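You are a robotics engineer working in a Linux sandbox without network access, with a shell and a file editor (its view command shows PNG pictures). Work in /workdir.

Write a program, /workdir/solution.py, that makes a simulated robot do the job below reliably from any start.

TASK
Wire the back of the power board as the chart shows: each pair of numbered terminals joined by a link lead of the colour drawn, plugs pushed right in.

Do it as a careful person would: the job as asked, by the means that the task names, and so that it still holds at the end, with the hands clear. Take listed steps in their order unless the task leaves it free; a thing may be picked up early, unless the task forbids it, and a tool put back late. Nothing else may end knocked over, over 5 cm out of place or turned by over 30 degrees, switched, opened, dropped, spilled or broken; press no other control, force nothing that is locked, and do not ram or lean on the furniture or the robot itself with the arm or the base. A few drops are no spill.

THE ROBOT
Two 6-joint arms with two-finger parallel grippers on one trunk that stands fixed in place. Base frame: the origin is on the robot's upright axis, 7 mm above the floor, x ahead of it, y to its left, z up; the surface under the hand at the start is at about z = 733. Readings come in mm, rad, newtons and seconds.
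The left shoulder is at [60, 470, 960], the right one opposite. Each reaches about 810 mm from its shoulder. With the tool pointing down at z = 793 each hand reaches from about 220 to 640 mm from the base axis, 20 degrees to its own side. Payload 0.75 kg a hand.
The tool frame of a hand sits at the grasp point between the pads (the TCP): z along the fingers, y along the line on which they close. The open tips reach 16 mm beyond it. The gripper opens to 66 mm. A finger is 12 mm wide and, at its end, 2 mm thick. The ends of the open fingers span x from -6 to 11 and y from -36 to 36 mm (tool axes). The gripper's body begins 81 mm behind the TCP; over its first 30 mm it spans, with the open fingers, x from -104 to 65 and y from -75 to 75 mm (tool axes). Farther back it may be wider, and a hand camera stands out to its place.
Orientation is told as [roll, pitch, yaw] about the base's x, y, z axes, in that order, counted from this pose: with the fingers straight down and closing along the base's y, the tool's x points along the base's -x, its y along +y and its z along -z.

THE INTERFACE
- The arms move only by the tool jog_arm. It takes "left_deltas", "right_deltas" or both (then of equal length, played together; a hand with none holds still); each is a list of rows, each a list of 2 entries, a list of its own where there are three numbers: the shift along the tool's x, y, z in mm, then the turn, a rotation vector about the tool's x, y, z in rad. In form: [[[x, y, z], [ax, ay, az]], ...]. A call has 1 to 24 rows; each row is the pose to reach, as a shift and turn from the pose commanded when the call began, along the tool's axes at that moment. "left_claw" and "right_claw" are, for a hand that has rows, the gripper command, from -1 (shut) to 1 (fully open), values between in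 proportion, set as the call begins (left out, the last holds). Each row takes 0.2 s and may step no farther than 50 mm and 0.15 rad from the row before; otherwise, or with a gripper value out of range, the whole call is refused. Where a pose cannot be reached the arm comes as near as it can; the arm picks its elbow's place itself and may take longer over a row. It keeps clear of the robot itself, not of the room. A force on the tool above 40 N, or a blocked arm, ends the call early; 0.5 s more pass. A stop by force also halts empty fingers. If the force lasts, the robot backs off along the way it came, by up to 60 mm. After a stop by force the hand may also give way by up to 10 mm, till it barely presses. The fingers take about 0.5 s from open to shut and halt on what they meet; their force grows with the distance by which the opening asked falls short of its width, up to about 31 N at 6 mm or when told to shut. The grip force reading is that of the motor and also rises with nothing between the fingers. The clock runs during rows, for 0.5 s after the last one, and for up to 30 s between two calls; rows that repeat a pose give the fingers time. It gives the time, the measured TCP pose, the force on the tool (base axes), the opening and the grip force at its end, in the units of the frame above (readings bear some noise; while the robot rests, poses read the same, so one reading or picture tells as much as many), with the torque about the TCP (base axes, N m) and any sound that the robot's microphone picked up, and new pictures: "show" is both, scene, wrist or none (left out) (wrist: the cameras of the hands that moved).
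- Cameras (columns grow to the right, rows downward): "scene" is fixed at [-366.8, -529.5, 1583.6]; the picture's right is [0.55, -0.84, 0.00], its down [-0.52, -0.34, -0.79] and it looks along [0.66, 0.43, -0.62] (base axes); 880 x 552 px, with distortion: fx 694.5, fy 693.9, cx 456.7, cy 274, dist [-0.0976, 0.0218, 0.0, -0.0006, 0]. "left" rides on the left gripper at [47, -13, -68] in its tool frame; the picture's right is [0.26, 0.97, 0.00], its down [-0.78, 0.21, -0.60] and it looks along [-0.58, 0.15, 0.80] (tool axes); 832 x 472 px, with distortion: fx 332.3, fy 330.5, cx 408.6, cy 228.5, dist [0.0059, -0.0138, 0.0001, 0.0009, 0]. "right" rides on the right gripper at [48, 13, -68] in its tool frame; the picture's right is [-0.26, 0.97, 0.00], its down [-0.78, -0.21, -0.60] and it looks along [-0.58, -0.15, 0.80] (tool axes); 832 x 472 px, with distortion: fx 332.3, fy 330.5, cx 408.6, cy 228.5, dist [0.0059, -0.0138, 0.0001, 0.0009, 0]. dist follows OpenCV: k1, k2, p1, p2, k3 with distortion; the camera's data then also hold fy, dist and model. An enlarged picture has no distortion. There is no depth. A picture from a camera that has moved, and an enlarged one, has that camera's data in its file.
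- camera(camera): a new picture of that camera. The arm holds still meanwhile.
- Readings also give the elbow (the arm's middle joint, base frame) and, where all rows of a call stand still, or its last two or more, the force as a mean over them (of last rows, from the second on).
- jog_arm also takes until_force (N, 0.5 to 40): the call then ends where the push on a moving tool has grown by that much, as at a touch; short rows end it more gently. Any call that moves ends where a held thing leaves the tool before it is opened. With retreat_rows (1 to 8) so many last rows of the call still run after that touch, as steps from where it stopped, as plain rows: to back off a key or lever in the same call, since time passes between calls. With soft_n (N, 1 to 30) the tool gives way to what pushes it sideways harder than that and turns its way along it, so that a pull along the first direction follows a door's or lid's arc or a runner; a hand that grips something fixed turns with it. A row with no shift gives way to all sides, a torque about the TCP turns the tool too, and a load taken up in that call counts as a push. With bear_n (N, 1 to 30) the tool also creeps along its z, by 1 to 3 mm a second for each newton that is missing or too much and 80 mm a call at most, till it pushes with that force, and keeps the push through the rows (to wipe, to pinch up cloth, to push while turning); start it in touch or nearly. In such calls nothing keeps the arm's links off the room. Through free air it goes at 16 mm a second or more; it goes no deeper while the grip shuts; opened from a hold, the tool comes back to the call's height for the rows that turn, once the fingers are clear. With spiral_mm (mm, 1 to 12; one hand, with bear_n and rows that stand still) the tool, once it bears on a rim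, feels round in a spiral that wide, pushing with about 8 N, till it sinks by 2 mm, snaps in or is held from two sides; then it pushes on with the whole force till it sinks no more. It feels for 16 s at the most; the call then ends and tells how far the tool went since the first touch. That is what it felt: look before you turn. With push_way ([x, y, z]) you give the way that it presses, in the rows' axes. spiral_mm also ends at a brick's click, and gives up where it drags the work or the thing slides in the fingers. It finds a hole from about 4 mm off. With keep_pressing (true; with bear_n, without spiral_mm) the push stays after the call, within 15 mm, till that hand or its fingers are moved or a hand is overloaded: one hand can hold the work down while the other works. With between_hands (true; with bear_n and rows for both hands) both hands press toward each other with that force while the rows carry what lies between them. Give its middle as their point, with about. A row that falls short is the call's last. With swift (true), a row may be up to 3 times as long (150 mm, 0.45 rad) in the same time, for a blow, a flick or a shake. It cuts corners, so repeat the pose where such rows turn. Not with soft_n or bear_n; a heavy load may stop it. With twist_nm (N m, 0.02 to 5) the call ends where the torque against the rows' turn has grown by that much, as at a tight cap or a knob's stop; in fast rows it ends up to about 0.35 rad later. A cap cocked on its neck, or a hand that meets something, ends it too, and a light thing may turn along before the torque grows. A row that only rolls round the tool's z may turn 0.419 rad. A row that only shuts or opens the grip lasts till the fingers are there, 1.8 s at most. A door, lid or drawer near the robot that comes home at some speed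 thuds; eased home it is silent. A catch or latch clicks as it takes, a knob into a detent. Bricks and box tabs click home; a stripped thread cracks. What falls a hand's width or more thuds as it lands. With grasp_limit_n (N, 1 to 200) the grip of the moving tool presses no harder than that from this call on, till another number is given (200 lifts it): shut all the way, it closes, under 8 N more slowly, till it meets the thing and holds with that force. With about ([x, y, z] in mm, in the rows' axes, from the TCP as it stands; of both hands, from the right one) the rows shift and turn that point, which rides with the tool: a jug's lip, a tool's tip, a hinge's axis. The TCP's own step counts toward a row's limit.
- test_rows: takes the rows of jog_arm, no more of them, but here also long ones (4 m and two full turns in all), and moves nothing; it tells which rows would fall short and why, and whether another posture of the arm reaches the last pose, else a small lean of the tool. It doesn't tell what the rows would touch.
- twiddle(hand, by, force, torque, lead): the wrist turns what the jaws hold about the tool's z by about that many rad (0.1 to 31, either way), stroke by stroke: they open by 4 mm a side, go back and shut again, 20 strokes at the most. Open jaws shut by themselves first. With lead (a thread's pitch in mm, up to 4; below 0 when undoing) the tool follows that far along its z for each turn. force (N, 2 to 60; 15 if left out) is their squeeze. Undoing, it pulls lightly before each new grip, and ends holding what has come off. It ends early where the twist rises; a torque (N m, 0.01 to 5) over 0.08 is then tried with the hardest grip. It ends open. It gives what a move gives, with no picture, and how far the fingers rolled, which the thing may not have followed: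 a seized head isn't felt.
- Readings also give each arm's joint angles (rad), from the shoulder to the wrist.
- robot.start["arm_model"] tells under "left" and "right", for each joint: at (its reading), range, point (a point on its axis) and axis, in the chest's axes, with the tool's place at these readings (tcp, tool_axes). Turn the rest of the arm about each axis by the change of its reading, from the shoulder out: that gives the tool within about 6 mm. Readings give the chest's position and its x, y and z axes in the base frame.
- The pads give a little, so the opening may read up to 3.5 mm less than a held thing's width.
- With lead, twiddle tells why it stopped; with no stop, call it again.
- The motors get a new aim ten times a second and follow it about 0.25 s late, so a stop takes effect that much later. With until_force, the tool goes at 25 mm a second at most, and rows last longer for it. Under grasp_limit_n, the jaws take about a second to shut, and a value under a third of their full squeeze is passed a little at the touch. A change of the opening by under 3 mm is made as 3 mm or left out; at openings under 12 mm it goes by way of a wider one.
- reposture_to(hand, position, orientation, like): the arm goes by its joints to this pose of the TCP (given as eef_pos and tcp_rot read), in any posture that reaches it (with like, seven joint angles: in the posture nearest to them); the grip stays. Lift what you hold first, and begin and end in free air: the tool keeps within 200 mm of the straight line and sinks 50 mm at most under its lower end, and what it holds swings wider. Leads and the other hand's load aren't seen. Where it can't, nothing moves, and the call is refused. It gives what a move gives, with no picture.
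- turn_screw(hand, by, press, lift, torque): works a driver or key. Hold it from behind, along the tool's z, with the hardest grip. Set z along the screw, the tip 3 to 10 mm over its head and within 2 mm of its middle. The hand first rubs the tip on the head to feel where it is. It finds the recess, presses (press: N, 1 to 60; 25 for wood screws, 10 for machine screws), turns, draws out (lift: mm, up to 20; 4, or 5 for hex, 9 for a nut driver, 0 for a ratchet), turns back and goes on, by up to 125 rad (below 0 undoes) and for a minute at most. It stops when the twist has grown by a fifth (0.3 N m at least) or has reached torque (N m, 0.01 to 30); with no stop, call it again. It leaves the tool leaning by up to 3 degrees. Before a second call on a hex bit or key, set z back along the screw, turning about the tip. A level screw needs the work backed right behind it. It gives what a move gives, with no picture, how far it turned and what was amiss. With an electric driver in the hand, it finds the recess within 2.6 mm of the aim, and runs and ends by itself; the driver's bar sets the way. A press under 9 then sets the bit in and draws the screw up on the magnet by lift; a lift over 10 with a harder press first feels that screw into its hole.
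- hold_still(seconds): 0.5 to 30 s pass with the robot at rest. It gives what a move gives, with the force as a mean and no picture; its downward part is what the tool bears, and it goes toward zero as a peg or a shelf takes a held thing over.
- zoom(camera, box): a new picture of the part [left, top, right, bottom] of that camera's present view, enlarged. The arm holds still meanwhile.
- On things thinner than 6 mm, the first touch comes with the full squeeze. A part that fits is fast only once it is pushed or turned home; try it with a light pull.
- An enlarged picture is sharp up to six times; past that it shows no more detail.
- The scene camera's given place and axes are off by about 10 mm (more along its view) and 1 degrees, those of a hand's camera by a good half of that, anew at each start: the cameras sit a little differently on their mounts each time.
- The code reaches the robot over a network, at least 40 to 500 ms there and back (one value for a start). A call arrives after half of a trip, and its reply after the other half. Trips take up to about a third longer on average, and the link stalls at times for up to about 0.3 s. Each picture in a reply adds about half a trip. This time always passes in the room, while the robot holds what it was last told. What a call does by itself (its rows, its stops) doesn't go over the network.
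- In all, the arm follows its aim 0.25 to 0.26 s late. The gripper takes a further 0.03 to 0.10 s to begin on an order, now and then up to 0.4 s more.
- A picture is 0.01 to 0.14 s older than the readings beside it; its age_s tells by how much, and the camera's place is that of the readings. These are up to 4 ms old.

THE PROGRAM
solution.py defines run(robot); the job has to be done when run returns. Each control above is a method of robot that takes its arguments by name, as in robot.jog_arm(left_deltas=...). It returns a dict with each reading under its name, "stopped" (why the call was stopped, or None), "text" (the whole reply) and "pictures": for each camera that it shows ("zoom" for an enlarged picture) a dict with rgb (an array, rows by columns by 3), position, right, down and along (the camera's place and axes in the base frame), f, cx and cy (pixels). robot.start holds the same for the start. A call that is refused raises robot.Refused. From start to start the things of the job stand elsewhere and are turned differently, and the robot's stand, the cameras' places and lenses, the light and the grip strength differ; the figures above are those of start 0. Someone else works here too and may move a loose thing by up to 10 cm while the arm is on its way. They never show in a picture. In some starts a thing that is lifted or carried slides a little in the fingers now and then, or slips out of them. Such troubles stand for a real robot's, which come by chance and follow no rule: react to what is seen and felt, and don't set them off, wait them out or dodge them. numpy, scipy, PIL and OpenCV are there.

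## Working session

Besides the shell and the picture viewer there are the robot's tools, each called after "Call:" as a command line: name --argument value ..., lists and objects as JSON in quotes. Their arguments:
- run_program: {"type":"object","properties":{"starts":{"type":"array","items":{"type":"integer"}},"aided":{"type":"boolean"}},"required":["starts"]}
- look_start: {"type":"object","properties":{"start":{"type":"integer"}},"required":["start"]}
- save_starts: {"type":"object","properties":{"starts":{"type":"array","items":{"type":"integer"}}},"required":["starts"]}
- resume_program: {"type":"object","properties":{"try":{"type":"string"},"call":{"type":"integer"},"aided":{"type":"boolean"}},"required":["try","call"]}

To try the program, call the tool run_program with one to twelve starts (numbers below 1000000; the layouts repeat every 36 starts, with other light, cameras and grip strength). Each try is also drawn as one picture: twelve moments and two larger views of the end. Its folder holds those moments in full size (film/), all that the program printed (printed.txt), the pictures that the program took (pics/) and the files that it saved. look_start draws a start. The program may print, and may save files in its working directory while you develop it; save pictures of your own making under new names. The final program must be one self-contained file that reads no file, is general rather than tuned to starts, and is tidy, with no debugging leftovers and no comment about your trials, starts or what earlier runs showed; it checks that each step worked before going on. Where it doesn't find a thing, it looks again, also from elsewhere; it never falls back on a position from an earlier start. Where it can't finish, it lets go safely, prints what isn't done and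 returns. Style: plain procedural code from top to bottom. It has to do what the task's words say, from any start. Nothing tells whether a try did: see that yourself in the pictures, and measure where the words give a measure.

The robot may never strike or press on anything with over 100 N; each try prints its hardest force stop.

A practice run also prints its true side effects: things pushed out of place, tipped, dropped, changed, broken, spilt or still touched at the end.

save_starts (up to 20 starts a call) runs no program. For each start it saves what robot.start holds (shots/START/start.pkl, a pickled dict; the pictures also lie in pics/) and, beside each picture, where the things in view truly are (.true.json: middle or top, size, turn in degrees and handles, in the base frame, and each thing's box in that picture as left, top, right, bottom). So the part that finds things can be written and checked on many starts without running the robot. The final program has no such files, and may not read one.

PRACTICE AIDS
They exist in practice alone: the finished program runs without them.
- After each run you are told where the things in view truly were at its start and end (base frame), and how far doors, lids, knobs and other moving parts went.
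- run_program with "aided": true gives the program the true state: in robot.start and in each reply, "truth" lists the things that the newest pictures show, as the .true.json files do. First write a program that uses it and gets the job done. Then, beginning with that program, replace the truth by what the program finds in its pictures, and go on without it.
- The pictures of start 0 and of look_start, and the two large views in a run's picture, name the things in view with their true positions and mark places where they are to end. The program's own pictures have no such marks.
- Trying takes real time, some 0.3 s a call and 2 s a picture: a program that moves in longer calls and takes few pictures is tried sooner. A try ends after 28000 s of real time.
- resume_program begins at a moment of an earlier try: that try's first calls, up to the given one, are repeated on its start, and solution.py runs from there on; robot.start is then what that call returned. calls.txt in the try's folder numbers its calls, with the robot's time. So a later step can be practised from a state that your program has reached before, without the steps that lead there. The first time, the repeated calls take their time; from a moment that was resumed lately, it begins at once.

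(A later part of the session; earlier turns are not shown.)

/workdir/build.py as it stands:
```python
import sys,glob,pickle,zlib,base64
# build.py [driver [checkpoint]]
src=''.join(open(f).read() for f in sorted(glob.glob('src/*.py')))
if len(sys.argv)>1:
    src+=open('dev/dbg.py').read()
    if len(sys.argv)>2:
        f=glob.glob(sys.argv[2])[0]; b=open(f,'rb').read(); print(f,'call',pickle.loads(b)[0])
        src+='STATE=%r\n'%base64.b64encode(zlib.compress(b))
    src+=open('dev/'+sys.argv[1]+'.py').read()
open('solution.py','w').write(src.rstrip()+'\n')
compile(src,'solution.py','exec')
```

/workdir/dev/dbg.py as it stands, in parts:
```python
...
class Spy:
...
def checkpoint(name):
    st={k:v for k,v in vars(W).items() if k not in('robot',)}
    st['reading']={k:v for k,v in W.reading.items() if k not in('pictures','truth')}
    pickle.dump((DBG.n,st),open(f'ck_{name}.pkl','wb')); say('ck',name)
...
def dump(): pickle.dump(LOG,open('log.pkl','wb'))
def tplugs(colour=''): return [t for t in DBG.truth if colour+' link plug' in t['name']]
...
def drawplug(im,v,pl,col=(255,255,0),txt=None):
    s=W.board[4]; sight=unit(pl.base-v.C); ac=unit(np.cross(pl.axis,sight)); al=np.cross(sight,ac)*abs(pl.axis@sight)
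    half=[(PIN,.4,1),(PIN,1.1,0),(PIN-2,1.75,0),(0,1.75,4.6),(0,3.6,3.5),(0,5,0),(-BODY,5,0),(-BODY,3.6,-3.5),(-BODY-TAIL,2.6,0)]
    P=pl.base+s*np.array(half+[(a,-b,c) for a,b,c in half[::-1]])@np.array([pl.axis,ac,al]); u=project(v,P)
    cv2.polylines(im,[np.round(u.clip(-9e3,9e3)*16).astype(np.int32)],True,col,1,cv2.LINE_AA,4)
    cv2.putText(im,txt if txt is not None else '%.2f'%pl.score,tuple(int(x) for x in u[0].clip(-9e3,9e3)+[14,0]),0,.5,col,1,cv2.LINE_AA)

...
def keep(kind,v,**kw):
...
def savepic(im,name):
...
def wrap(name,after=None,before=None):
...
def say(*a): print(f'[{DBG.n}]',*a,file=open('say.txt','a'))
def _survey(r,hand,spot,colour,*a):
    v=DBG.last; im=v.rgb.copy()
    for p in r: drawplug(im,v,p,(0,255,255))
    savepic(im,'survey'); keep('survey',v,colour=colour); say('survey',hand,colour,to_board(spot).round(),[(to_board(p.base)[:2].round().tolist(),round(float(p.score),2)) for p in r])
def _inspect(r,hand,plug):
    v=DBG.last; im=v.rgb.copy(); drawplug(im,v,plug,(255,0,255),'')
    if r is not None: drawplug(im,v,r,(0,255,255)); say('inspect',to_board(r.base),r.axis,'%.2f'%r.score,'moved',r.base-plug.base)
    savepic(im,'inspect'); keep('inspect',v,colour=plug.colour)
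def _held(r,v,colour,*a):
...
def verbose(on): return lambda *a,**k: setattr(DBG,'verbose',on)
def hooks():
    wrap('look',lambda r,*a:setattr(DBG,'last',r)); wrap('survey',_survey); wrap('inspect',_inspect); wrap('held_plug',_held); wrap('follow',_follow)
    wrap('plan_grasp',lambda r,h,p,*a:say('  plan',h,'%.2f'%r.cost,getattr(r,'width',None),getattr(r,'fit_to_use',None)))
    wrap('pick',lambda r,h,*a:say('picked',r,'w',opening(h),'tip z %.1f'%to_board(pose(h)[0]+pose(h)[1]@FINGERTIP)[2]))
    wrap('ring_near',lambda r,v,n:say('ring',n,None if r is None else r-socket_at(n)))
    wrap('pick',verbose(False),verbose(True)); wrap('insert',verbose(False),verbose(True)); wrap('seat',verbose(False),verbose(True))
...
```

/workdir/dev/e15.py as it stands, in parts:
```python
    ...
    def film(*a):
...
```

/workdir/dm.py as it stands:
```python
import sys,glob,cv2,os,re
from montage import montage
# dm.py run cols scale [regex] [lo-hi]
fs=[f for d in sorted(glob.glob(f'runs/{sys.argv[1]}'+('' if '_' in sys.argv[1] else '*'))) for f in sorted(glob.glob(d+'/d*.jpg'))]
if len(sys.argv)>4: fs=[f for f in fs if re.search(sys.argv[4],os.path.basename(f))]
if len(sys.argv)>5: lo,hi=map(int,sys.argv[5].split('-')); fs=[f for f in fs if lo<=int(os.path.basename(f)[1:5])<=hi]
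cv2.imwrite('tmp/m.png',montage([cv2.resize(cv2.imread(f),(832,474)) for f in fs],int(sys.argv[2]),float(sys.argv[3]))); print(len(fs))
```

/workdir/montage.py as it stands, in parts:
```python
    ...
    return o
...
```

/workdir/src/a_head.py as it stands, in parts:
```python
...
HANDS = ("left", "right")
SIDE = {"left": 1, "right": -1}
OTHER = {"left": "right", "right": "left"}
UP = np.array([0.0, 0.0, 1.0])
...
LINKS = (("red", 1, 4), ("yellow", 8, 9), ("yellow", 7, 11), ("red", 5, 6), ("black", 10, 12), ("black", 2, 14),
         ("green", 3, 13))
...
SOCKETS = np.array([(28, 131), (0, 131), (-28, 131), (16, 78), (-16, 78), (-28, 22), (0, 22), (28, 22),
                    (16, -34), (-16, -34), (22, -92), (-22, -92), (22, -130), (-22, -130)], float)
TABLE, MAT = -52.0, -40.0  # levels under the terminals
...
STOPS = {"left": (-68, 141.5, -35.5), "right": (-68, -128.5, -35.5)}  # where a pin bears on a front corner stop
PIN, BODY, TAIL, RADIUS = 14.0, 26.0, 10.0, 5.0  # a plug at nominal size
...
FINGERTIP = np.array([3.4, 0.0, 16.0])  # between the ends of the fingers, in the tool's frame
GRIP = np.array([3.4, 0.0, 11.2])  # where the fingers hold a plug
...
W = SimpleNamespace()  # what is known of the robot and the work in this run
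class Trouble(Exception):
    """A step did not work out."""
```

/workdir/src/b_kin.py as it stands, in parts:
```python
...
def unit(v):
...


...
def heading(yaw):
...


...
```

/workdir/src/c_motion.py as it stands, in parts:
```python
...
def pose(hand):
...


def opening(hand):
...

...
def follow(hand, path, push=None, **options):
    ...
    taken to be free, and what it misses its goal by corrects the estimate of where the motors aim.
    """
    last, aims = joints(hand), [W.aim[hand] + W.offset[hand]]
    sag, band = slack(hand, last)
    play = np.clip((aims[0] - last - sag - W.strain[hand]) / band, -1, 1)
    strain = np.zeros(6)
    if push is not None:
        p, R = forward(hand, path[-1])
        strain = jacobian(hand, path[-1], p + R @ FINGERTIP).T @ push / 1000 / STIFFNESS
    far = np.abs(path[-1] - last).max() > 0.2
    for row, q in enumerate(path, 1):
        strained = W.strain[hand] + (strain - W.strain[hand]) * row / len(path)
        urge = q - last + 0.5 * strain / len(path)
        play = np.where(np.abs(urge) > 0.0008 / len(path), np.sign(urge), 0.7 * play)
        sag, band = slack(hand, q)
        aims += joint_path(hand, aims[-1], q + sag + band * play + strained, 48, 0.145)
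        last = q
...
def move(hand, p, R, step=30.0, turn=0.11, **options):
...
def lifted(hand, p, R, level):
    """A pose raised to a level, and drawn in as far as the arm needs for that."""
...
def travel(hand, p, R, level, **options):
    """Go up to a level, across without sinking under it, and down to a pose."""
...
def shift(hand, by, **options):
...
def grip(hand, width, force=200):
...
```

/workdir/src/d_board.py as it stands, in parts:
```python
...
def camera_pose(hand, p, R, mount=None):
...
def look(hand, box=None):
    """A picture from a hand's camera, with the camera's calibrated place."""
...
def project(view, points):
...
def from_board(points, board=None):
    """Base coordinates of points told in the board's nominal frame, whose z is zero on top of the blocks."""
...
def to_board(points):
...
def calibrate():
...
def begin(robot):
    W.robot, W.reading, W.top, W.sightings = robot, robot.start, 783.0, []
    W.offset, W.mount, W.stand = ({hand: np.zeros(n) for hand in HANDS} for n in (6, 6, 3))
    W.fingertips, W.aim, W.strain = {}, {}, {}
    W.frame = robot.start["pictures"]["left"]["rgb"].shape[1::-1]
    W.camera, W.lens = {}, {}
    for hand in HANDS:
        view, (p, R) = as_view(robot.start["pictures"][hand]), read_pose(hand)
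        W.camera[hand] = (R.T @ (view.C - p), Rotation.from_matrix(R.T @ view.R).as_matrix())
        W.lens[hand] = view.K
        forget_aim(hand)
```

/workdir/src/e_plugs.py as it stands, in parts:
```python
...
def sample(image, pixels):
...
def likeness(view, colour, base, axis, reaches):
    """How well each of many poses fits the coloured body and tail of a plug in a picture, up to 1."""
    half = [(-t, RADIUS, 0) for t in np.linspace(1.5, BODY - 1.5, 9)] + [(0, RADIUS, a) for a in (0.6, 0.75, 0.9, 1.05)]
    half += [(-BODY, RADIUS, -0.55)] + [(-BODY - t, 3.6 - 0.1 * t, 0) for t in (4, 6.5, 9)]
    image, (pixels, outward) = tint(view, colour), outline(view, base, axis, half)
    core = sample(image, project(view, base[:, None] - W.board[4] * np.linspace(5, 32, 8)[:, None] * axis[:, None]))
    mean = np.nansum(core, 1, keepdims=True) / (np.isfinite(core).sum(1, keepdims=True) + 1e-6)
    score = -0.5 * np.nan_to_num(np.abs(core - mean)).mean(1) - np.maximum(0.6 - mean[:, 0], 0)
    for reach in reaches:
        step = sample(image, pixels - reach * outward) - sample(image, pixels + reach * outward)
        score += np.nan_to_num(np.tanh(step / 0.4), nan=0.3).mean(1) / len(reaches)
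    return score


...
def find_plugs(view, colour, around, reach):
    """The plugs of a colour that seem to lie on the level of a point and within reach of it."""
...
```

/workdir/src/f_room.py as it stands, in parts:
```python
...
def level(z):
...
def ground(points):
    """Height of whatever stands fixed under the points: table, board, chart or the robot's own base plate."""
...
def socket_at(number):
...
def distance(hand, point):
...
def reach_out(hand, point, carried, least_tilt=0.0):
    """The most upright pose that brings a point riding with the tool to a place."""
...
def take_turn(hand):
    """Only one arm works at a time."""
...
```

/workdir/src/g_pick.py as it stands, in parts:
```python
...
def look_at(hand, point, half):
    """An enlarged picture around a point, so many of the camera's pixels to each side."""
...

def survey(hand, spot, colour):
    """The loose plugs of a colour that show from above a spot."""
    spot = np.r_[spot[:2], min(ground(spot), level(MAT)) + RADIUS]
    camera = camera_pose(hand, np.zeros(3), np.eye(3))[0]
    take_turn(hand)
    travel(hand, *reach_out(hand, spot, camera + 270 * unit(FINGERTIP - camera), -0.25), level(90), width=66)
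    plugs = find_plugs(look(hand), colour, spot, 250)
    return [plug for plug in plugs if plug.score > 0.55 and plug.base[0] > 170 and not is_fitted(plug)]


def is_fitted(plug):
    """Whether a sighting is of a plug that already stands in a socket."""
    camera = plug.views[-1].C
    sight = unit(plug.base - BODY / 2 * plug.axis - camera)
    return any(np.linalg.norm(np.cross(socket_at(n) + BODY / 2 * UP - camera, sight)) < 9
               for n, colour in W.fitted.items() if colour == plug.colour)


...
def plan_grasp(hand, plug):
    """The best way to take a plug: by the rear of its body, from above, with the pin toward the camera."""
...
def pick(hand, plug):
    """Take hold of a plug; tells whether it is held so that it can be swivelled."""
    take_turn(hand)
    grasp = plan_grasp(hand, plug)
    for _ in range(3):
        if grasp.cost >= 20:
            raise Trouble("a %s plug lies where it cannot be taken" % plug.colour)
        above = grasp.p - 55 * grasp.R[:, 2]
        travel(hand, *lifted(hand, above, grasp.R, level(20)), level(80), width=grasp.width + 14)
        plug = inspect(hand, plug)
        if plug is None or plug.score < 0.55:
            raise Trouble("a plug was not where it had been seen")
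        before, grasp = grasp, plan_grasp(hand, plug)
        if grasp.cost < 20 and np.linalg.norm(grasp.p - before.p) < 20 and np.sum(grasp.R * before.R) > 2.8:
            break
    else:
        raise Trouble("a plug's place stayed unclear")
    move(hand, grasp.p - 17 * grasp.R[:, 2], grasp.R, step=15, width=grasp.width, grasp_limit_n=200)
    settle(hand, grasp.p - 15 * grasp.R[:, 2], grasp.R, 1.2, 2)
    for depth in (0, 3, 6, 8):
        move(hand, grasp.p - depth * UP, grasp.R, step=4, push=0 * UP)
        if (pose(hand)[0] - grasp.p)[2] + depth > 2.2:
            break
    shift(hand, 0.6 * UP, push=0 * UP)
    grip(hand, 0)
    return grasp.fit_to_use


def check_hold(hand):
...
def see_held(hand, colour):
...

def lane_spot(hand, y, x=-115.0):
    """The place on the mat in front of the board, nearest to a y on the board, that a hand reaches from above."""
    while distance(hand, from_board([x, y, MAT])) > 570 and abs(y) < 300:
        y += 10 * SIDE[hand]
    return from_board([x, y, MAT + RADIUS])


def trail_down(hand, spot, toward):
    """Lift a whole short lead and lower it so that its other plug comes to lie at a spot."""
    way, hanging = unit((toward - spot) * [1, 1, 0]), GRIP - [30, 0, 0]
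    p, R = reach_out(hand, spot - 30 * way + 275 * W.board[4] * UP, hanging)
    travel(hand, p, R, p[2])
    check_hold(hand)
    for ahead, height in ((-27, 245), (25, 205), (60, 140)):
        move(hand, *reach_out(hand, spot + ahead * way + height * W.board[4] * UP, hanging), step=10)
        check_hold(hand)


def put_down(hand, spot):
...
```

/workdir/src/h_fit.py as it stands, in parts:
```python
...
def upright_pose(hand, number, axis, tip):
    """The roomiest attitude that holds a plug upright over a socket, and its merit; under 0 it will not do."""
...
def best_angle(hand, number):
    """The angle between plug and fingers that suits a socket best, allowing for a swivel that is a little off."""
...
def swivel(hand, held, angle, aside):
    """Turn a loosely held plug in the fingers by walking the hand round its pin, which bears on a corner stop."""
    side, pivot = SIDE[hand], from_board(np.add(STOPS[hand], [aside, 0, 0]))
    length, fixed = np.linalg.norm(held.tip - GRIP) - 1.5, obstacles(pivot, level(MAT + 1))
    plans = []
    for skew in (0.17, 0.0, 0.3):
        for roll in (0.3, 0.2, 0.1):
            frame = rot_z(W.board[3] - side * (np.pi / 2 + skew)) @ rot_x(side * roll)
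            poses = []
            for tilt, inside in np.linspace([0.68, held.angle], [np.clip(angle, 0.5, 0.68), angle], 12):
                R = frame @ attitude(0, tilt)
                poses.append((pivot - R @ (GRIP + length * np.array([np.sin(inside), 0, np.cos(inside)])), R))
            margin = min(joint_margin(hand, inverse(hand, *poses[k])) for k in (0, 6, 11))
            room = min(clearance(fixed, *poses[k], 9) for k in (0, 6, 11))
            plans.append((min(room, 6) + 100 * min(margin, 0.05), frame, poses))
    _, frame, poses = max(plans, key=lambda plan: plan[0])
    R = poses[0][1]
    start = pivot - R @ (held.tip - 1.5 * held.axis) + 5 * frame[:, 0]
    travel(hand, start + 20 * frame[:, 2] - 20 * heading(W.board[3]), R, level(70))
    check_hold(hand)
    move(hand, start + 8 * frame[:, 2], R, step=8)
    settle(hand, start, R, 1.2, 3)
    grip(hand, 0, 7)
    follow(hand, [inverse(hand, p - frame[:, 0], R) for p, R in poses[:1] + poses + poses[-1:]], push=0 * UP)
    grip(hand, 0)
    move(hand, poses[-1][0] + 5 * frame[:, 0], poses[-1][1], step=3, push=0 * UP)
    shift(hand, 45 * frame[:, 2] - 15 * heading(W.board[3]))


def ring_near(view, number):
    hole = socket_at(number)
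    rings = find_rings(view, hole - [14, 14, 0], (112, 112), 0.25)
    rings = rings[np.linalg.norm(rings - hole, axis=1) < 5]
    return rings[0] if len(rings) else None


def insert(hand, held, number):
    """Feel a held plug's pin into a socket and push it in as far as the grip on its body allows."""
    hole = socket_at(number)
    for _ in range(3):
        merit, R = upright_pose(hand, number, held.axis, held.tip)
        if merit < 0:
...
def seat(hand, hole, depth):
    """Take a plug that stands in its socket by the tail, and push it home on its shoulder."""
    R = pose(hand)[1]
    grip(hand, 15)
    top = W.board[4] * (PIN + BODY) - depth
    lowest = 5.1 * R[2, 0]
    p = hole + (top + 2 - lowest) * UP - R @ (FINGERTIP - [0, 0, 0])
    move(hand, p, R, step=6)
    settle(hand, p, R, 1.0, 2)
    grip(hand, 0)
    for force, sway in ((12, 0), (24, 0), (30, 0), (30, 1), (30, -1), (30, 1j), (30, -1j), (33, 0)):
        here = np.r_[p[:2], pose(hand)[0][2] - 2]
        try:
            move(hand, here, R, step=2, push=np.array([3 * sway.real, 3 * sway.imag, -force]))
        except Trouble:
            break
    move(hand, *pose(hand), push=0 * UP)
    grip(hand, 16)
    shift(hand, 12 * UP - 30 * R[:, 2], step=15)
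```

```bash
cd /workdir && python3 dm.py 026 3 0.6 'scene|seated|survey|inspect'; cut -c1-150 runs/026_start3/say.txt | sed 's/  */ /g' | tail -n +12
```

```text
12
[55] at [-121.57 279.09 -56.13] miss [0.83 0.09 1.62] push [0. 0. 0.] F [-0.7, 0.5, 7.2] w 20.4
[56] at [-121.04 278.88 -56.3 ] miss [ 1.36 -0.11 4.45] push [0. 0. 0.] F [-4.3, 3.0, 26.8] w 20.7
[57] at [-121.36 278.86 -56.09] miss [-0.32 -0.03 -0.39] push [0. 0. 0.] F [3.5, -0.5, -1.8] w 20.0
[58] picked True w 8.1 tip z -38.7
[61] [ 315.41 98.14 1032.98] [([360.0, 63.0, 818.0], 9), ([307.0, 107.0, 1022.0], 90)]
[63] [ 317.48 98.1 1001.47] [([346.0, 67.0, 784.0], 8), ([309.0, 107.0, 990.0], 90)]
[65] [339.14 143.5 962.95] [([357.0, 67.0, 774.0], 27), ([330.0, 151.0, 952.0], 90)]
[67] [353.67 172.08 902. ] [([367.0, 81.0, 760.0], 75), ([344.0, 179.0, 890.0], 90)]
[68] held angle 90 y 0.5 out 18.2 tip [35. 0.44 13.72] 1.20 w 8.1 world y44 t89 truth[344.0, 179.0, 890.0] y44.0 t90
[68] angle 18.907607239317166
[68] ck held4
[78] held angle 26 y 0.6 out 19.6 tip [17.07 0.54 41.29] 1.32 w 8.1 world y-108 t19 truth[350.0, 178.0, 819.0] y1.0 t18
[78] ck piv4
[79] at [19.36 74.5 38.83] miss [1.54 2.65 0.11] push None F [-2.1, 3.3, 0.0] w 8.1
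[80] at [16.82 74.09 20.04] miss [-0.98 2.17 -0.68] push None F [1.3, 0.2, 2.2] w 8.1
[81] held angle 25 y -0.1 out 19.6 tip [17.04 0.33 41.26] 1.19 w 8.1 world y-223 t1 truth[466.0, 122.0, 827.0] y58.0 t1
[81] ring 4 [ 0.58 -0.07 0. ]
[82] at [13.89 76.67 13.74] miss [0.15 0.22 0.06] push None F [2.4, -1.1, 0.2] w 8.1
[83] at [14.69 75.5 8.09] miss [ 0.98 -0.92 4.41] push [0. 0. 0.] F [-3.7, 3.7, 9.9] w 8.1
[84] at [14.96 75.01 11.99] miss [ 0.24 -0.45 -0.08] push [0. 0. 0.] F [0.6, -0.8, -4.1] w 8.1
[85] at [18.44 71.28 11.89] miss [-0.49 -0.35 0.82] push None F [-6.0, 4.3, -0.3] w 8.1
[86] at [19.67 71.29 4.47] miss [ 0.74 -0.31 -0.1 ] push [-0. -0. -1.5] F [-1.8, 0.9, 6.0] w 8.1
[87] at [19.35 71.47 1.59] miss [-0.35 0.17 0.13] push [-0. -0. -4.] F [-0.4, 1.0, 8.3] w 8.1
[88] at [19.53 71.49 -0.8 ] miss [-0.17 0.19 0.61] push [-0. -0. -8.] F [-1.9, 1.9, 15.5] w 8.1
[89] at [19.32 71.45 -0.69] miss [-0.21 -0.05 0.11] push [0. 0. 0.] F [-0.2, 0.0, 0.1] w 8.1
[91] at [17.83 72.7 13.75] miss [-0.33 0.09 0.12] push None F [1.2, -0.3, -4.1] w 15.2
[93] at [18.87 72.16 13.59] miss [ 0.73 -0.42 1.6 ] push [ 0 0 -12] F [1.0, 0.1, 17.8] w 5.2
[94] at [16.92 73.64 9.36] miss [-1.27 1. -2.21] push [ 0 0 -24] F [-0.8, 0.8, 24.7] w 5.2
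[95] at [17.37 73.16 8.72] miss [-0.81 0.53 1.33] push [ 0 0 -30] F [-1.4, 1.8, 36.7] w 5.2
[96] at [17.39 73.29 8.71] miss [-0.79 0.66 2.01] push [ 3 0 -30] F [-4.5, 2.1, 35.5] w 5.2
[97] at [17.19 73.33 8.58] miss [-0.99 0.69 1.89] push [ -3 0 -30] F [0.1, 2.8, 35.4] w 5.2
[98] at [17.04 73.43 8.49] miss [-1.14 0.79 1.91] push [ 0. 3. -30.] F [-3.5, 0.1, 34.3] w 5.2
[99] at [17.31 73.41 8.33] miss [-0.87 0.78 1.83] push [ -0. -3. -30.] F [-2.8, 4.8, 35.1] w 5.2
[100] at [17.34 73.38 8.17] miss [-0.84 0.75 1.82] push [ 0 0 -33] F [-2.5, 2.6, 38.2] w 5.5
[101] at [17.03 73.09 8.22] miss [-0.3 -0.29 0.05] push [0. 0. 0.] F [0.1, -0.9, 4.6] w 5.5
[103] at [ 6.56 81.54 47.09] miss [-0.32 -1.08 -0.07] push None F [5.2, -4.5, -2.4] w 16.3
[105] ck in4
[107] survey left red [-115. 60. -35.] [([-93.0, 34.0], 0.89), ([6.0, 53.0], 0.69), ([48.0, -10.0], 0.58), ([4.0, 52.0], 0.68), ([21.0, 55.0], 0.66
[107] plan left 0.88 20 True
[107] plan left 20.00 None None
[107] plan left 14.26 23.4 False
[107] plan left 20.00 None None
[107] plan left 20.00 None None
[107] plan left 12.83 20 False
[107] plan left 0.88 20 True
[108] at [-87.3 33.61 -4.83] miss [ 1.16 0.81 -1.28] push None F [1.2, -1.0, 2.1] w 33.7
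[109] inspect [-95.43 33.99 -30.29] [-0.9 -0.43 -0.02] 0.96 moved [-1.97 -0.1 4.3 ]
[109] plan left 0.47 20 True
[110] at [-85.68 36. -34.15] miss [0.33 1.08 1.47] push None F [-4.4, 4.6, 1.9] w 20.0
[111] at [-84.11 33.66 -36.9 ] miss [ 1.97 -1.22 0.72] push None F [-4.8, 6.2, 1.3] w 20.0
[112] at [-86.2 36.44 -39.51] miss [-0.2 1.51 -1.89] push None F [5.5, -6.6, -3.5] w 20.0
[113] at [-86.11 34.84 -51.85] miss [-0.07 -0.09 0.76] push [0. 0. 0.] F [0.6, 0.0, 1.9] w 20.0
[114] at [-84.96 33.76 -54.95] miss [ 1.11 -1.14 0.67] push [0. 0. 0.] F [-4.5, 5.0, 1.5] w 20.0
[115] at [-84.83 33.49 -56.49] miss [ 1.25 -1.41 2.13] push [0. 0. 0.] F [-0.4, 0.5, 5.3] w 20.0
[116] at [-84.52 33.22 -56.54] miss [ 1.57 -1.66 4.08] push [0. 0. 0.] F [0.5, -1.1, 13.9] w 20.4
[117] at [-85.28 34.03 -56.21] miss [-0.78 0.78 -0.27] push [0. 0. 0.] F [4.3, -4.3, -4.7] w 20.0
[118] picked True w 8.1 tip z -38.7
[120] held angle 71 y -0.3 out 11.8 tip [26.72 0.51 21.08] 1.08 w 8.1 world y-244 t71 truth[370.0, 80.0, 801.0] y5.0 t75
[120] angle 18.907607239317166
[120] ck held1
[132] held angle 25 y 0.4 out 13.2 tip [13.37 0.72 35.85] 1.26 w 8.1 world y-118 t18 truth[352.0, 185.0, 823.0] y-114.0 t18
[132] ck piv1
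[133] at [ 29.24 123.99 33.42] miss [0.67 0.76 1.22] push None F [1.4, -0.7, 1.5] w 8.1
[134] at [ 27.97 122.6 14.38] miss [-0.56 -0.67 0.18] push None F [0.5, 0.3, 2.2] w 8.1
[135] held angle 25 y 0.2 out 12.4 tip [13.77 0.54 34.81] 1.18 w 8.1 world y-169 t0 truth[474.0, 171.0, 829.0] y-44.0 t1
[135] ring 1 [ 1.32 -0.24 0. ]
[136] at [ 24.31 125.99 6.99] miss [-1.14 -0.67 0.57] push None F [0.7, -0.6, 2.4] w 8.1
[137] at [ 26.25 125.53 -0.26] miss [ 0.81 -1.08 3.31] push [0. 0. 0.] F [-4.0, 1.8, 8.9] w 8.1
[138] at [ 27.95 126.03 3.57] miss [ 1.68 0.55 -0.15] push [0. 0. 0.] F [1.3, -1.3, -3.6] w 8.1
[139] at [ 32.36 122.26 2.62] miss [ 0.18 0.55 -0.1 ] push None F [-5.4, 3.6, 1.5] w 8.1
[140] at [ 31.73 121.98 -3.16] miss [-0.44 0.24 0.62] push [-0. -0. -1.5] F [-0.5, 1.2, 5.9] w 8.1
[141] at [ 31.33 122.25 -6.72] miss [-0.4 0.27 -0.55] push [-0. -0. -4.] F [0.2, -0.1, 6.6] w 8.1
[142] at [ 32.02 122.11 -8.45] miss [0.3 0.15 1.31] push [-0. -0. -8.] F [-4.8, 3.7, 15.2] w 8.1
[143] at [ 31.94 122.02 -8.36] miss [-0.08 -0.09 0.09] push [0. 0. 0.] F [-4.2, 3.9, 3.7] w 8.1
[145] at [ 28.03 123.58 13.19] miss [-1.2 -0.57 -1.08] push None F [5.6, -5.0, -3.2] w 15.2
[146] at [ 28.94 125.13 12.95] miss [-0.33 1.01 -1.32] push None F [3.3, -2.0, -3.4] w 15.2
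[147] at [ 30.78 123.34 14.16] miss [ 1.56 -0.72 -0.11] push None F [5.9, -3.2, -2.9] w 15.2
[149] at [ 30.4 124.55 13.31] miss [1.14 0.47 1.1 ] push [ 0 0 -12] F [-0.6, 0.4, 16.9] w 5.5
[150] at [ 29.31 124.08 10.68] miss [ 0.06 -0.03 -0.61] push [ 0 0 -24] F [5.3, -3.3, 25.6] w 5.5
[151] at [ 29.12 123.74 9.23] miss [-0.11 -0.37 0.58] push [ 0 0 -30] F [4.2, -4.4, 31.2] w 5.5
[152] at [ 29.23 123.75 9.02] miss [-0.01 -0.36 1.85] push [ 3 0 -30] F [-4.3, 1.2, 32.3] w 5.5
[153] at [ 29.34 123.54 8.84] miss [ 0.11 -0.57 1.86] push [ -3 0 -30] F [7.4, -2.2, 35.5] w 5.5
[154] at [ 29.36 123.81 8.82] miss [ 0.12 -0.3 2.03] push [ 0. 3. -30.] F [4.3, -6.3, 33.4] w 5.5
[155] at [ 29.35 123.8 8.42] miss [ 0.12 -0.31 1.65] push [ -0. -3. -30.] F [2.0, 1.9, 32.6] w 5.5
[156] at [ 29.24 123.84 8.43] miss [ 0. -0.27 2.07] push [ 0 0 -33] F [1.2, -1.8, 34.5] w 5.5
[157] at [ 29.5 123.34 8.53] miss [ 0.28 -0.5 0.1 ] push [0. 0. 0.] F [0.5, -0.5, 2.9] w 5.5
[159] at [ 19.77 131.89 49.1 ] miss [-0.07 1.23 1.25] push None F [6.1, -3.9, -1.6] w 15.5
[161] ck in1
```

View /workdir/tmp/m.png

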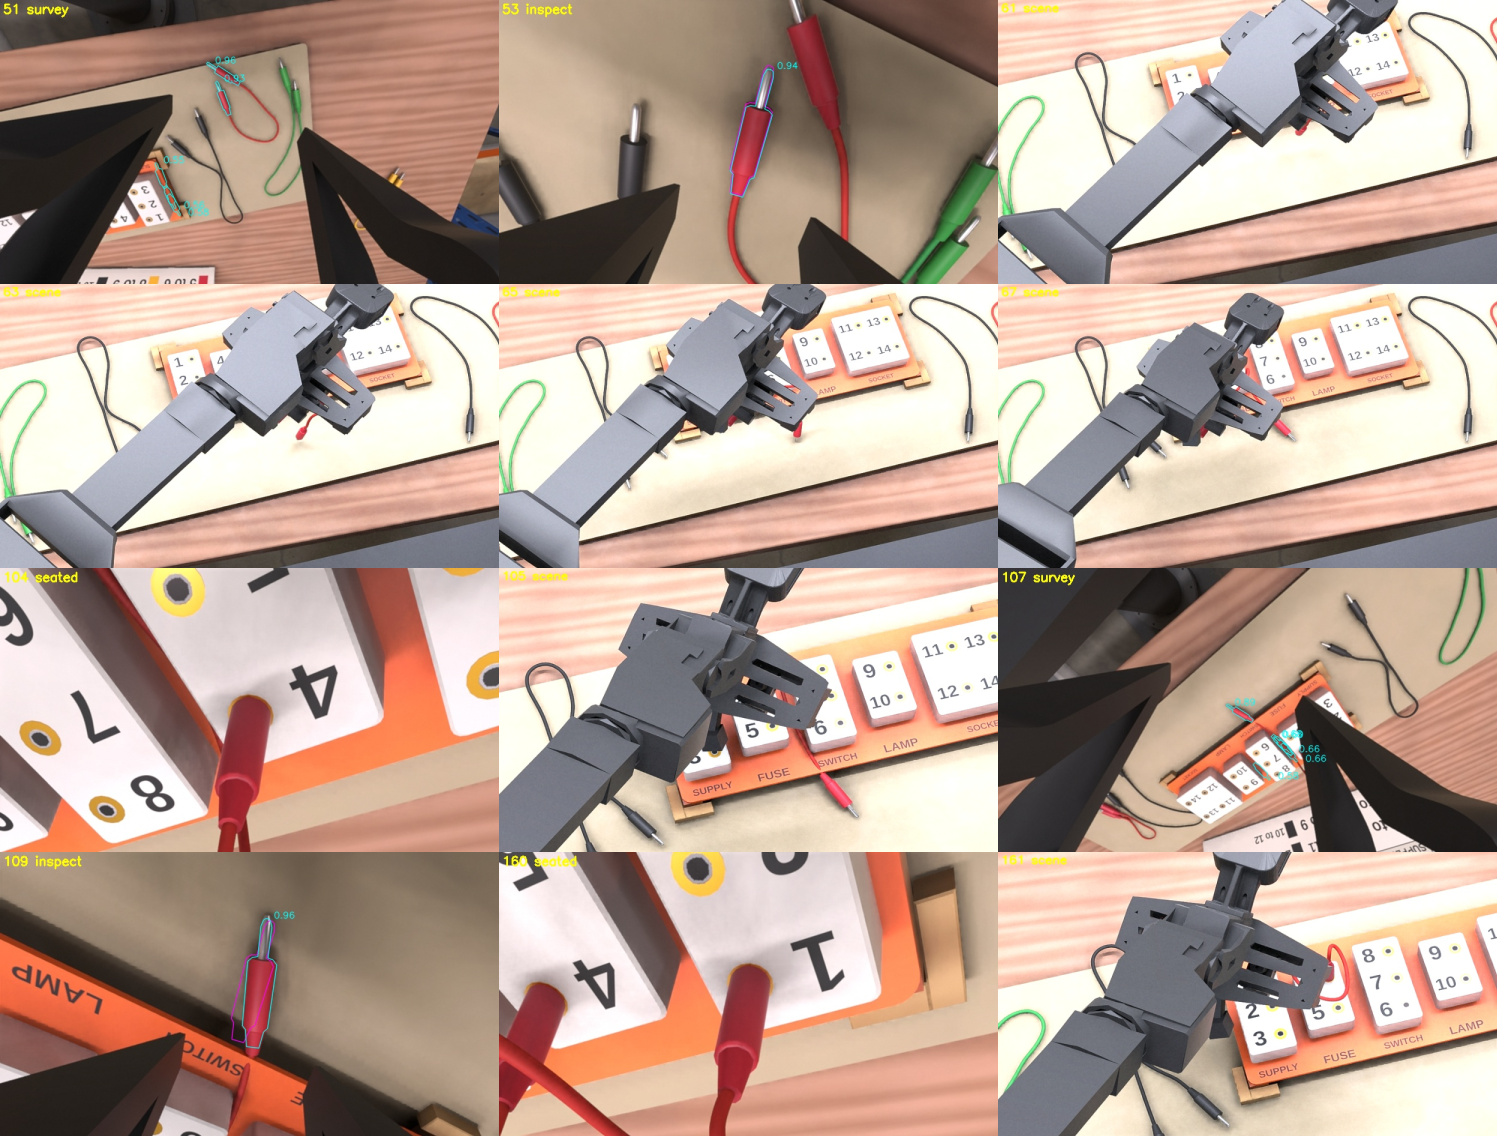

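```bash
cd /workdir && ls runs/026_start3/film; python3 -c "
import cv2
i=cv2.imread('runs/026_start3/film.png'); print(i.shape); cv2.imwrite('tmp/m.png',i[int(i.shape[0]*.58):])"
```

```text
00_88s.png
01_102s.png
02_114s.png
03_115s.png
04_129s.png
05_145s.png
06_164s.png
07_187s.png
08_209s.png
09_220s.png
10_246s.png
11_262s.png
(1000, 1280, 3)
```

View /workdir/tmp/m.png

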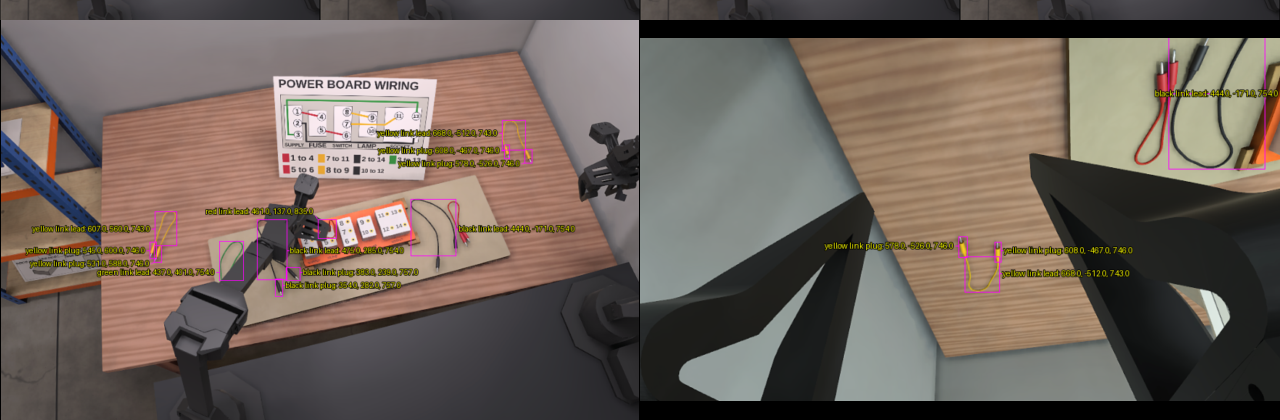

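```bash
cd /workdir && python3 - <<'EOF'
s=open('src/e_plugs.py').read()
s=s.replace('''    core = sample(image, project(view, base[:, None] - W.board[4] * np.linspace(5, 32, 8)[:, None] * axis[:, None]))
    mean = np.nansum(core, 1, keepdims=True) / (np.isfinite(core).sum(1, keepdims=True) + 1e-6)
    score = -0.5 * np.nan_to_num(np.abs(core - mean)).mean(1) - np.maximum(0.6 - mean[:, 0], 0)
''','''    core, pin = (sample(image, project(view, base[:, None] + W.board[4] * out[:, None] * axis[:, None]))
                 for out in (np.linspace(-5, -32, 8), np.linspace(7, 12, 3)))
    mean = np.nansum(core, 1, keepdims=True) / (np.isfinite(core).sum(1, keepdims=True) + 1e-6)
    score = (-0.5 * np.nan_to_num(np.abs(core - mean)).mean(1) - np.maximum(0.6 - mean[:, 0], 0)
             - 0.4 * np.nan_to_num(np.clip(pin - mean + 0.4, 0, 0.4)).mean(1))
''')
open('src/e_plugs.py','w').write(s)

s=open('src/g_pick.py').read()
a=s.index("def survey("); b=s.index("def is_fitted(")
s=s[:a]+'''def survey(hand, spot):
    """A picture from above a spot."""
    spot = np.r_[spot[:2], min(ground(spot), level(MAT)) + RADIUS]
    camera = camera_pose(hand, np.zeros(3), np.eye(3))[0]
    take_turn(hand)
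    travel(hand, *reach_out(hand, spot, camera + 270 * unit(FINGERTIP - camera), -0.25), level(90), width=66)
    view = look(hand)
    view.spot = spot
    return view


def loose_plugs(view, colour):
    return [plug for plug in find_plugs(view, colour, view.spot, 250)
            if plug.score > 0.55 and ground(plug.base) < level(1) and not is_fitted(plug)]


'''+s[b:]
s=s.replace("hanging = unit((toward - spot) * [1, 1, 0]), GRIP - [30, 0, 0]","hanging = unit((toward - spot) * [1, 1, 0]), GRIP - [45, 0, 0]")
s=s.replace('''spot - 30 * way + 275 * W.board[4] * UP, hanging)
    travel(hand, p, R, p[2])
    check_hold(hand)
    for ahead, height in ((-27, 245), (25, 205), (60, 140)):''','''spot - 25 * way + 280 * W.board[4] * UP, hanging)
    travel(hand, p, R, p[2])
    check_hold(hand)
    for ahead, height in ((-25, 240), (10, 205), (30, 150)):''')
s=s.replace("def lane_spot(hand, y, x=-115.0)","def lane_spot(hand, y, x=-125.0)")
s=s.replace('''    shift(hand, 0.6 * UP, push=0 * UP)
    grip(hand, 0)
''','''    shift(hand, 0.6 * UP, push=0 * UP)
    grip(hand, 0)
    check_hold(hand)
    move(hand, *lifted(hand, *pose(hand), grasp.p[2] + 45), step=12)
''')
open('src/g_pick.py','w').write(s)

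s=open('src/h_fit.py').read()
s=s.replace("heading(W.board[3]), R, level(70))","heading(W.board[3]), R, level(35))")
s=s.replace('''    hole = socket_at(number)
    for _ in range(3):
        merit, R = upright_pose(hand, number, held.axis, held.tip)
        if merit < 0:
            raise Trouble("a plug sits awkwardly in the fingers")
        if np.linalg.norm(pose(hand)[0] - hole) > 70 or np.sum(pose(hand)[1] * R) < 2.9:
            travel(hand, hole + 30 * UP - R @ held.tip, R, level(75))
''','''    hole = socket_at(number)
    for attempt in range(3):
        merit, R = upright_pose(hand, number, held.axis, held.tip)
        if merit < 0:
            raise Trouble("a plug sits awkwardly in the fingers")
        if attempt == 0:
            halfway = from_board([-80, (STOPS[hand][1] + SOCKETS[number - 1, 1]) / 2, 50])
            travel(hand, halfway - R @ held.tip, R, level(40))
        if attempt == 0 or np.sum(pose(hand)[1] * R) < 2.9:
            travel(hand, hole + 40 * UP - R @ held.tip, R, level(52) - (R @ held.tip)[2])
''')
s=s.replace("R @ (FINGERTIP - [0, 0, 0])","R @ FINGERTIP")
open('src/h_fit.py','w').write(s)
s=open('src/d_board.py').read()
s=s.replace("W.fingertips, W.aim, W.strain = {}, {}, {}","W.fingertips, W.aim, W.strain, W.fitted = {}, {}, {}, {}")
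open('src/d_board.py','w').write(s)
EOF
cat > src/j_job.py <<'EOF'
# ---------------------------------------------------------------- the job

def nearest_hand(point):
    return min(HANDS, key=lambda hand: distance(hand, point))


def search_spots():
    """Places to look at, beside the board first."""
    beside = [from_board([x, side * y, MAT]) for x, y in ((-110, 280), (0, 510)) for side in (1, -1)]
    others = [from_board([x, side * y, MAT]) for x, y in ((-120, 80), (0, 80), (30, 290), (-110, 540), (130, 450), (30, 650))
              for side in (1, -1)]
    return beside + others


def take_stock():
    """Where the leads lie beside the board, by colour and side."""
    W.stock = {}
    for hand in reversed(HANDS):
        views = [survey(hand, spot) for spot in search_spots()[:4] if nearest_hand(spot) == hand]
        for colour in {link[0] for link in LINKS}:
            plugs = [plug for view in views for plug in loose_plugs(view, colour) if plug.score > 0.68]
            if plugs:
                W.stock[colour, hand] = max(plugs, key=lambda plug: plug.score).base


def search(lead):
    """The handiest loose plug of a lead: near where it was last, else wherever it may have got to."""
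    spots = sorted(search_spots(), key=lambda spot: np.linalg.norm(spot - lead.place))
    others = [place for (colour, _), place in W.stock.items() if colour == lead.colour]
    best = (np.inf, None)
    for count, spot in enumerate([lead.place] + spots):
        if lead.anchor and np.linalg.norm(spot - socket_at(lead.anchor)) > lead.length + 120:
            continue
        for plug in loose_plugs(survey(lead.hand if distance(lead.hand, spot) < 620 else nearest_hand(spot), spot), lead.colour):
            away = np.linalg.norm(plug.base - lead.place)
            if lead.anchor and (np.linalg.norm(plug.base - socket_at(lead.anchor)) > lead.length + 40
                                or any(np.linalg.norm(plug.base - place) < min(away, 150) for place in others)):
                continue
            hand = lead.hand if distance(lead.hand, plug.base) < 600 else nearest_hand(plug.base)
            failures = sum(np.linalg.norm((plug.base - place)[:2]) < 15 for place in lead.failed)
            doubt = (20 * max(0.85 - plug.score, 0) + min(plan_grasp(hand, plug).cost, 8) / 2 + 2 * failures
                     + 1.5 * (hand != lead.hand))
            plug.hand = hand
            best = min(best, (doubt, plug), key=lambda entry: entry[0])
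        if best[0] < 4.5 + count:
            break
    if best[1] is None:
        raise Trouble("no loose %s plug was found" % lead.colour)
    return best[1]


def stage(hand, lead, number):
    """Lay the held plug in front of the board for the hand that is to fit it."""
    side = SIDE[lead.hand]
    y = SOCKETS[(lead.anchor or number) - 1, 1] if hand == lead.hand else -300 * side
    spot = lane_spot(lead.hand, y)
    while hand != lead.hand and side * spot[1] < 0:
        spot = lane_spot(lead.hand, to_board(spot)[1] + 10 * side)
    if not lead.anchor and lead.length < 250:
        trail_down(hand, spot + 110 * SIDE[hand] * heading(W.board[3] + np.pi / 2), spot)
    lead.place = spot
    put_down(hand, spot)


def fit_plug(lead, number):
    """One try at getting a plug of a lead into a socket."""
    plug = search(lead)
    hand, lead.place = plug.hand, plug.base
    lead.failed.append(plug.base)
    ready = pick(hand, plug)
    check_hold(hand)
    lead.failed.pop()
    if hand != lead.hand or not ready or not 6.8 < opening(hand) / W.board[4] < 10:
        stage(hand, lead, number)
        return
    if not lead.anchor and lead.length < 250:
        lead.place = lane_spot(hand, (STOPS[hand][1] + SOCKETS[number - 1, 1]) / 2 - 50 * SIDE[hand])
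        trail_down(hand, lead.place, from_board(STOPS[hand]))
    held, angle = see_held(hand, lead.colour), best_angle(hand, number)
    for aside in (0, 2.5, -2.5):
        if held.angle > 1.9:
            raise Trouble("a plug has turned in the fingers")
        swivel(hand, held, angle - 0.1, aside)
        held = see_held(hand, lead.colour)
        if held.angle < angle + 0.2:
            break
    else:
        raise Trouble("a plug would not swivel")
    seat(hand, *insert(hand, held, number))
    W.fitted[number] = lead.colour


def recover(lead, number):
    """After a mishap, put down what is still held and get the hands clear."""
    for hand in HANDS:
        try:
            move(hand, *pose(hand), push=0 * UP)
            if 1.2 < opening(hand) < 12:
                move(hand, *lifted(hand, *pose(hand), level(90)), step=10)
                lead.place = lane_spot(hand, SOCKETS[(lead.anchor or number) - 1, 1])
                put_down(hand, lead.place)
            move(hand, *lifted(hand, *pose(hand), level(90)), step=15, width=max(opening(hand), 16), grasp_limit_n=200)
        except Trouble as trouble:
            print("While getting clear:", trouble)
            grip(hand, 20)


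def wire(colour, *numbers):
    """Join two terminals with a lead."""
    long = colour in ("black", "green")
    far = {hand: max(distance(hand, socket_at(n)) for n in numbers) for hand in HANDS}
    hand = min(HANDS, key=lambda h: max(far[h], 640) + 40 * ((colour, h) not in W.stock)
               - 0.1 * SIDE[h] * SOCKETS[numbers[0] - 1, 1])
    numbers = sorted(numbers, key=lambda n: np.linalg.norm(SOCKETS[n - 1] - STOPS[hand][:2]))
    hands = [hand, hand]
    if long:
        hands = [hand if distance(hand, socket_at(n)) < 660 else nearest_hand(socket_at(n)) for n in numbers]
        if (colour, hands[0]) not in W.stock:
            hands, numbers = hands[::-1], numbers[::-1]
    source = hands[0] if (colour, hands[0]) in W.stock else OTHER[hands[0]]
    lead = SimpleNamespace(colour=colour, length=380 if long else 210, anchor=None, failed=[],
                           place=W.stock.pop((colour, source), lane_spot(hand, 0)))
    for lead.hand, number in zip(hands, numbers):
        for _ in range(8):
            try:
                fit_plug(lead, number)
            except Trouble as trouble:
                print("Socket %d: %s" % (number, trouble))
                recover(lead, number)
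            if number in W.fitted:
                lead.anchor = number
                break
        else:
            return


def run(robot):
    begin(robot)
    calibrate()
    take_stock()
    for link in LINKS:
        wire(*link)
    for hand in HANDS:
        take_turn(hand)
EOF
python3 - <<'EOF'
s=open('dev/dbg.py').read()
a=s.index("def _survey("); b=s.index("def _inspect(")
s=s[:a]+'''def _loose(r,v,colour):
    if not DBG.searching: return
    im=v.rgb.copy()
    for p in r: drawplug(im,v,p,(0,255,255))
    savepic(im,'survey'); keep('survey',v,colour=colour,n=DBG.n); say('survey',v.hand,colour,to_board(v.spot).round(),[(to_board(p.base)[:2].round().astype(int).tolist(),round(float(p.score),2)) for p in r])
DBG.searching=False
'''+s[b:]
a=s.index("def hooks(")
s=s[:a]+'''def _seat(r,h,hole,*a):
    DBG.verbose=False; v=look_at(h,hole,80); savepic(v.rgb.copy(),'seated'); keep('seated',v,hole=hole,n=DBG.n)
    ts=tplugs()
    if ts: t=min(ts,key=lambda t:np.linalg.norm(t['centre']-hole)); say('SEATED',t['centre'],t.get('tilt'))
def overview(h):
    v=survey(h,from_board([-45,40*SIDE[h],0])); savepic(v.rgb.copy(),'board')
def hooks():
    global print
    import builtins
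    def print(*a,**k):
        if 'file' in k: builtins.print(*a,**k)
        else: say('!!',*a); builtins.print(f'[{DBG.n}]',*[str(x)[:70] for x in a])
    wrap('look',lambda r,*a:setattr(DBG,'last',r)); wrap('loose_plugs',_loose); wrap('inspect',_inspect); wrap('held_plug',_held); wrap('follow',_follow)
    wrap('search',lambda r,l:(setattr(DBG,'searching',False),say('chosen',to_board(r.base).round(),r.hand)),lambda l:setattr(DBG,'searching',True))
    wrap('plan_grasp',lambda r,h,p,*a:say('   plan',h,'%.2f'%r.cost,getattr(r,'width',None),getattr(r,'fit_to_use',None)))
    wrap('pick',lambda r,h,*a:say('picked',r,'w',opening(h)))
    wrap('ring_near',lambda r,v,n:say('ring',n,None if r is None else r-socket_at(n)))
    wrap('pick',verbose(False),verbose(True)); wrap('insert',verbose(False),verbose(True)); wrap('seat',_seat,verbose(True)); wrap('recover',None,verbose(False))
    wrap('swivel',verbose(False),lambda h,held,a,*k:(say('swivel to %.0f'%np.degrees(a),k),setattr(DBG,'verbose',True)))
    wrap('fit_plug',None,lambda l,n:say('=== FIT',l.colour,n,l.hand)); wrap('stage',None,lambda *a:say('stage'))
    wrap('take_stock',lambda r:say('stock',{k:to_board(p)[:2].round().tolist() for k,p in W.stock.items()}))
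    wrap('wire',lambda r,c,*n:(overview(min(HANDS,key=lambda h:abs(pose(h)[0][1]))),checkpoint('w%d'%n[0])))
def finish(): pickle.dump(DBG.views,open('views.pkl','wb'))
'''
s=s.replace("keep('inspect',v,colour=plug.colour)","keep('inspect',v,colour=plug.colour,n=DBG.n)")
open('dev/dbg.py','w').write(s)
EOF
cat > dev/full.py <<'EOF'
_run=run
def run(robot):
    hooks()
    try: _run(Spy(robot)); print('fitted',len(W.fitted))
    except Exception: traceback.print_exc(file=__import__('sys').stdout)
    finish()
EOF
python3 build.py full
```

```text
(no output)
```

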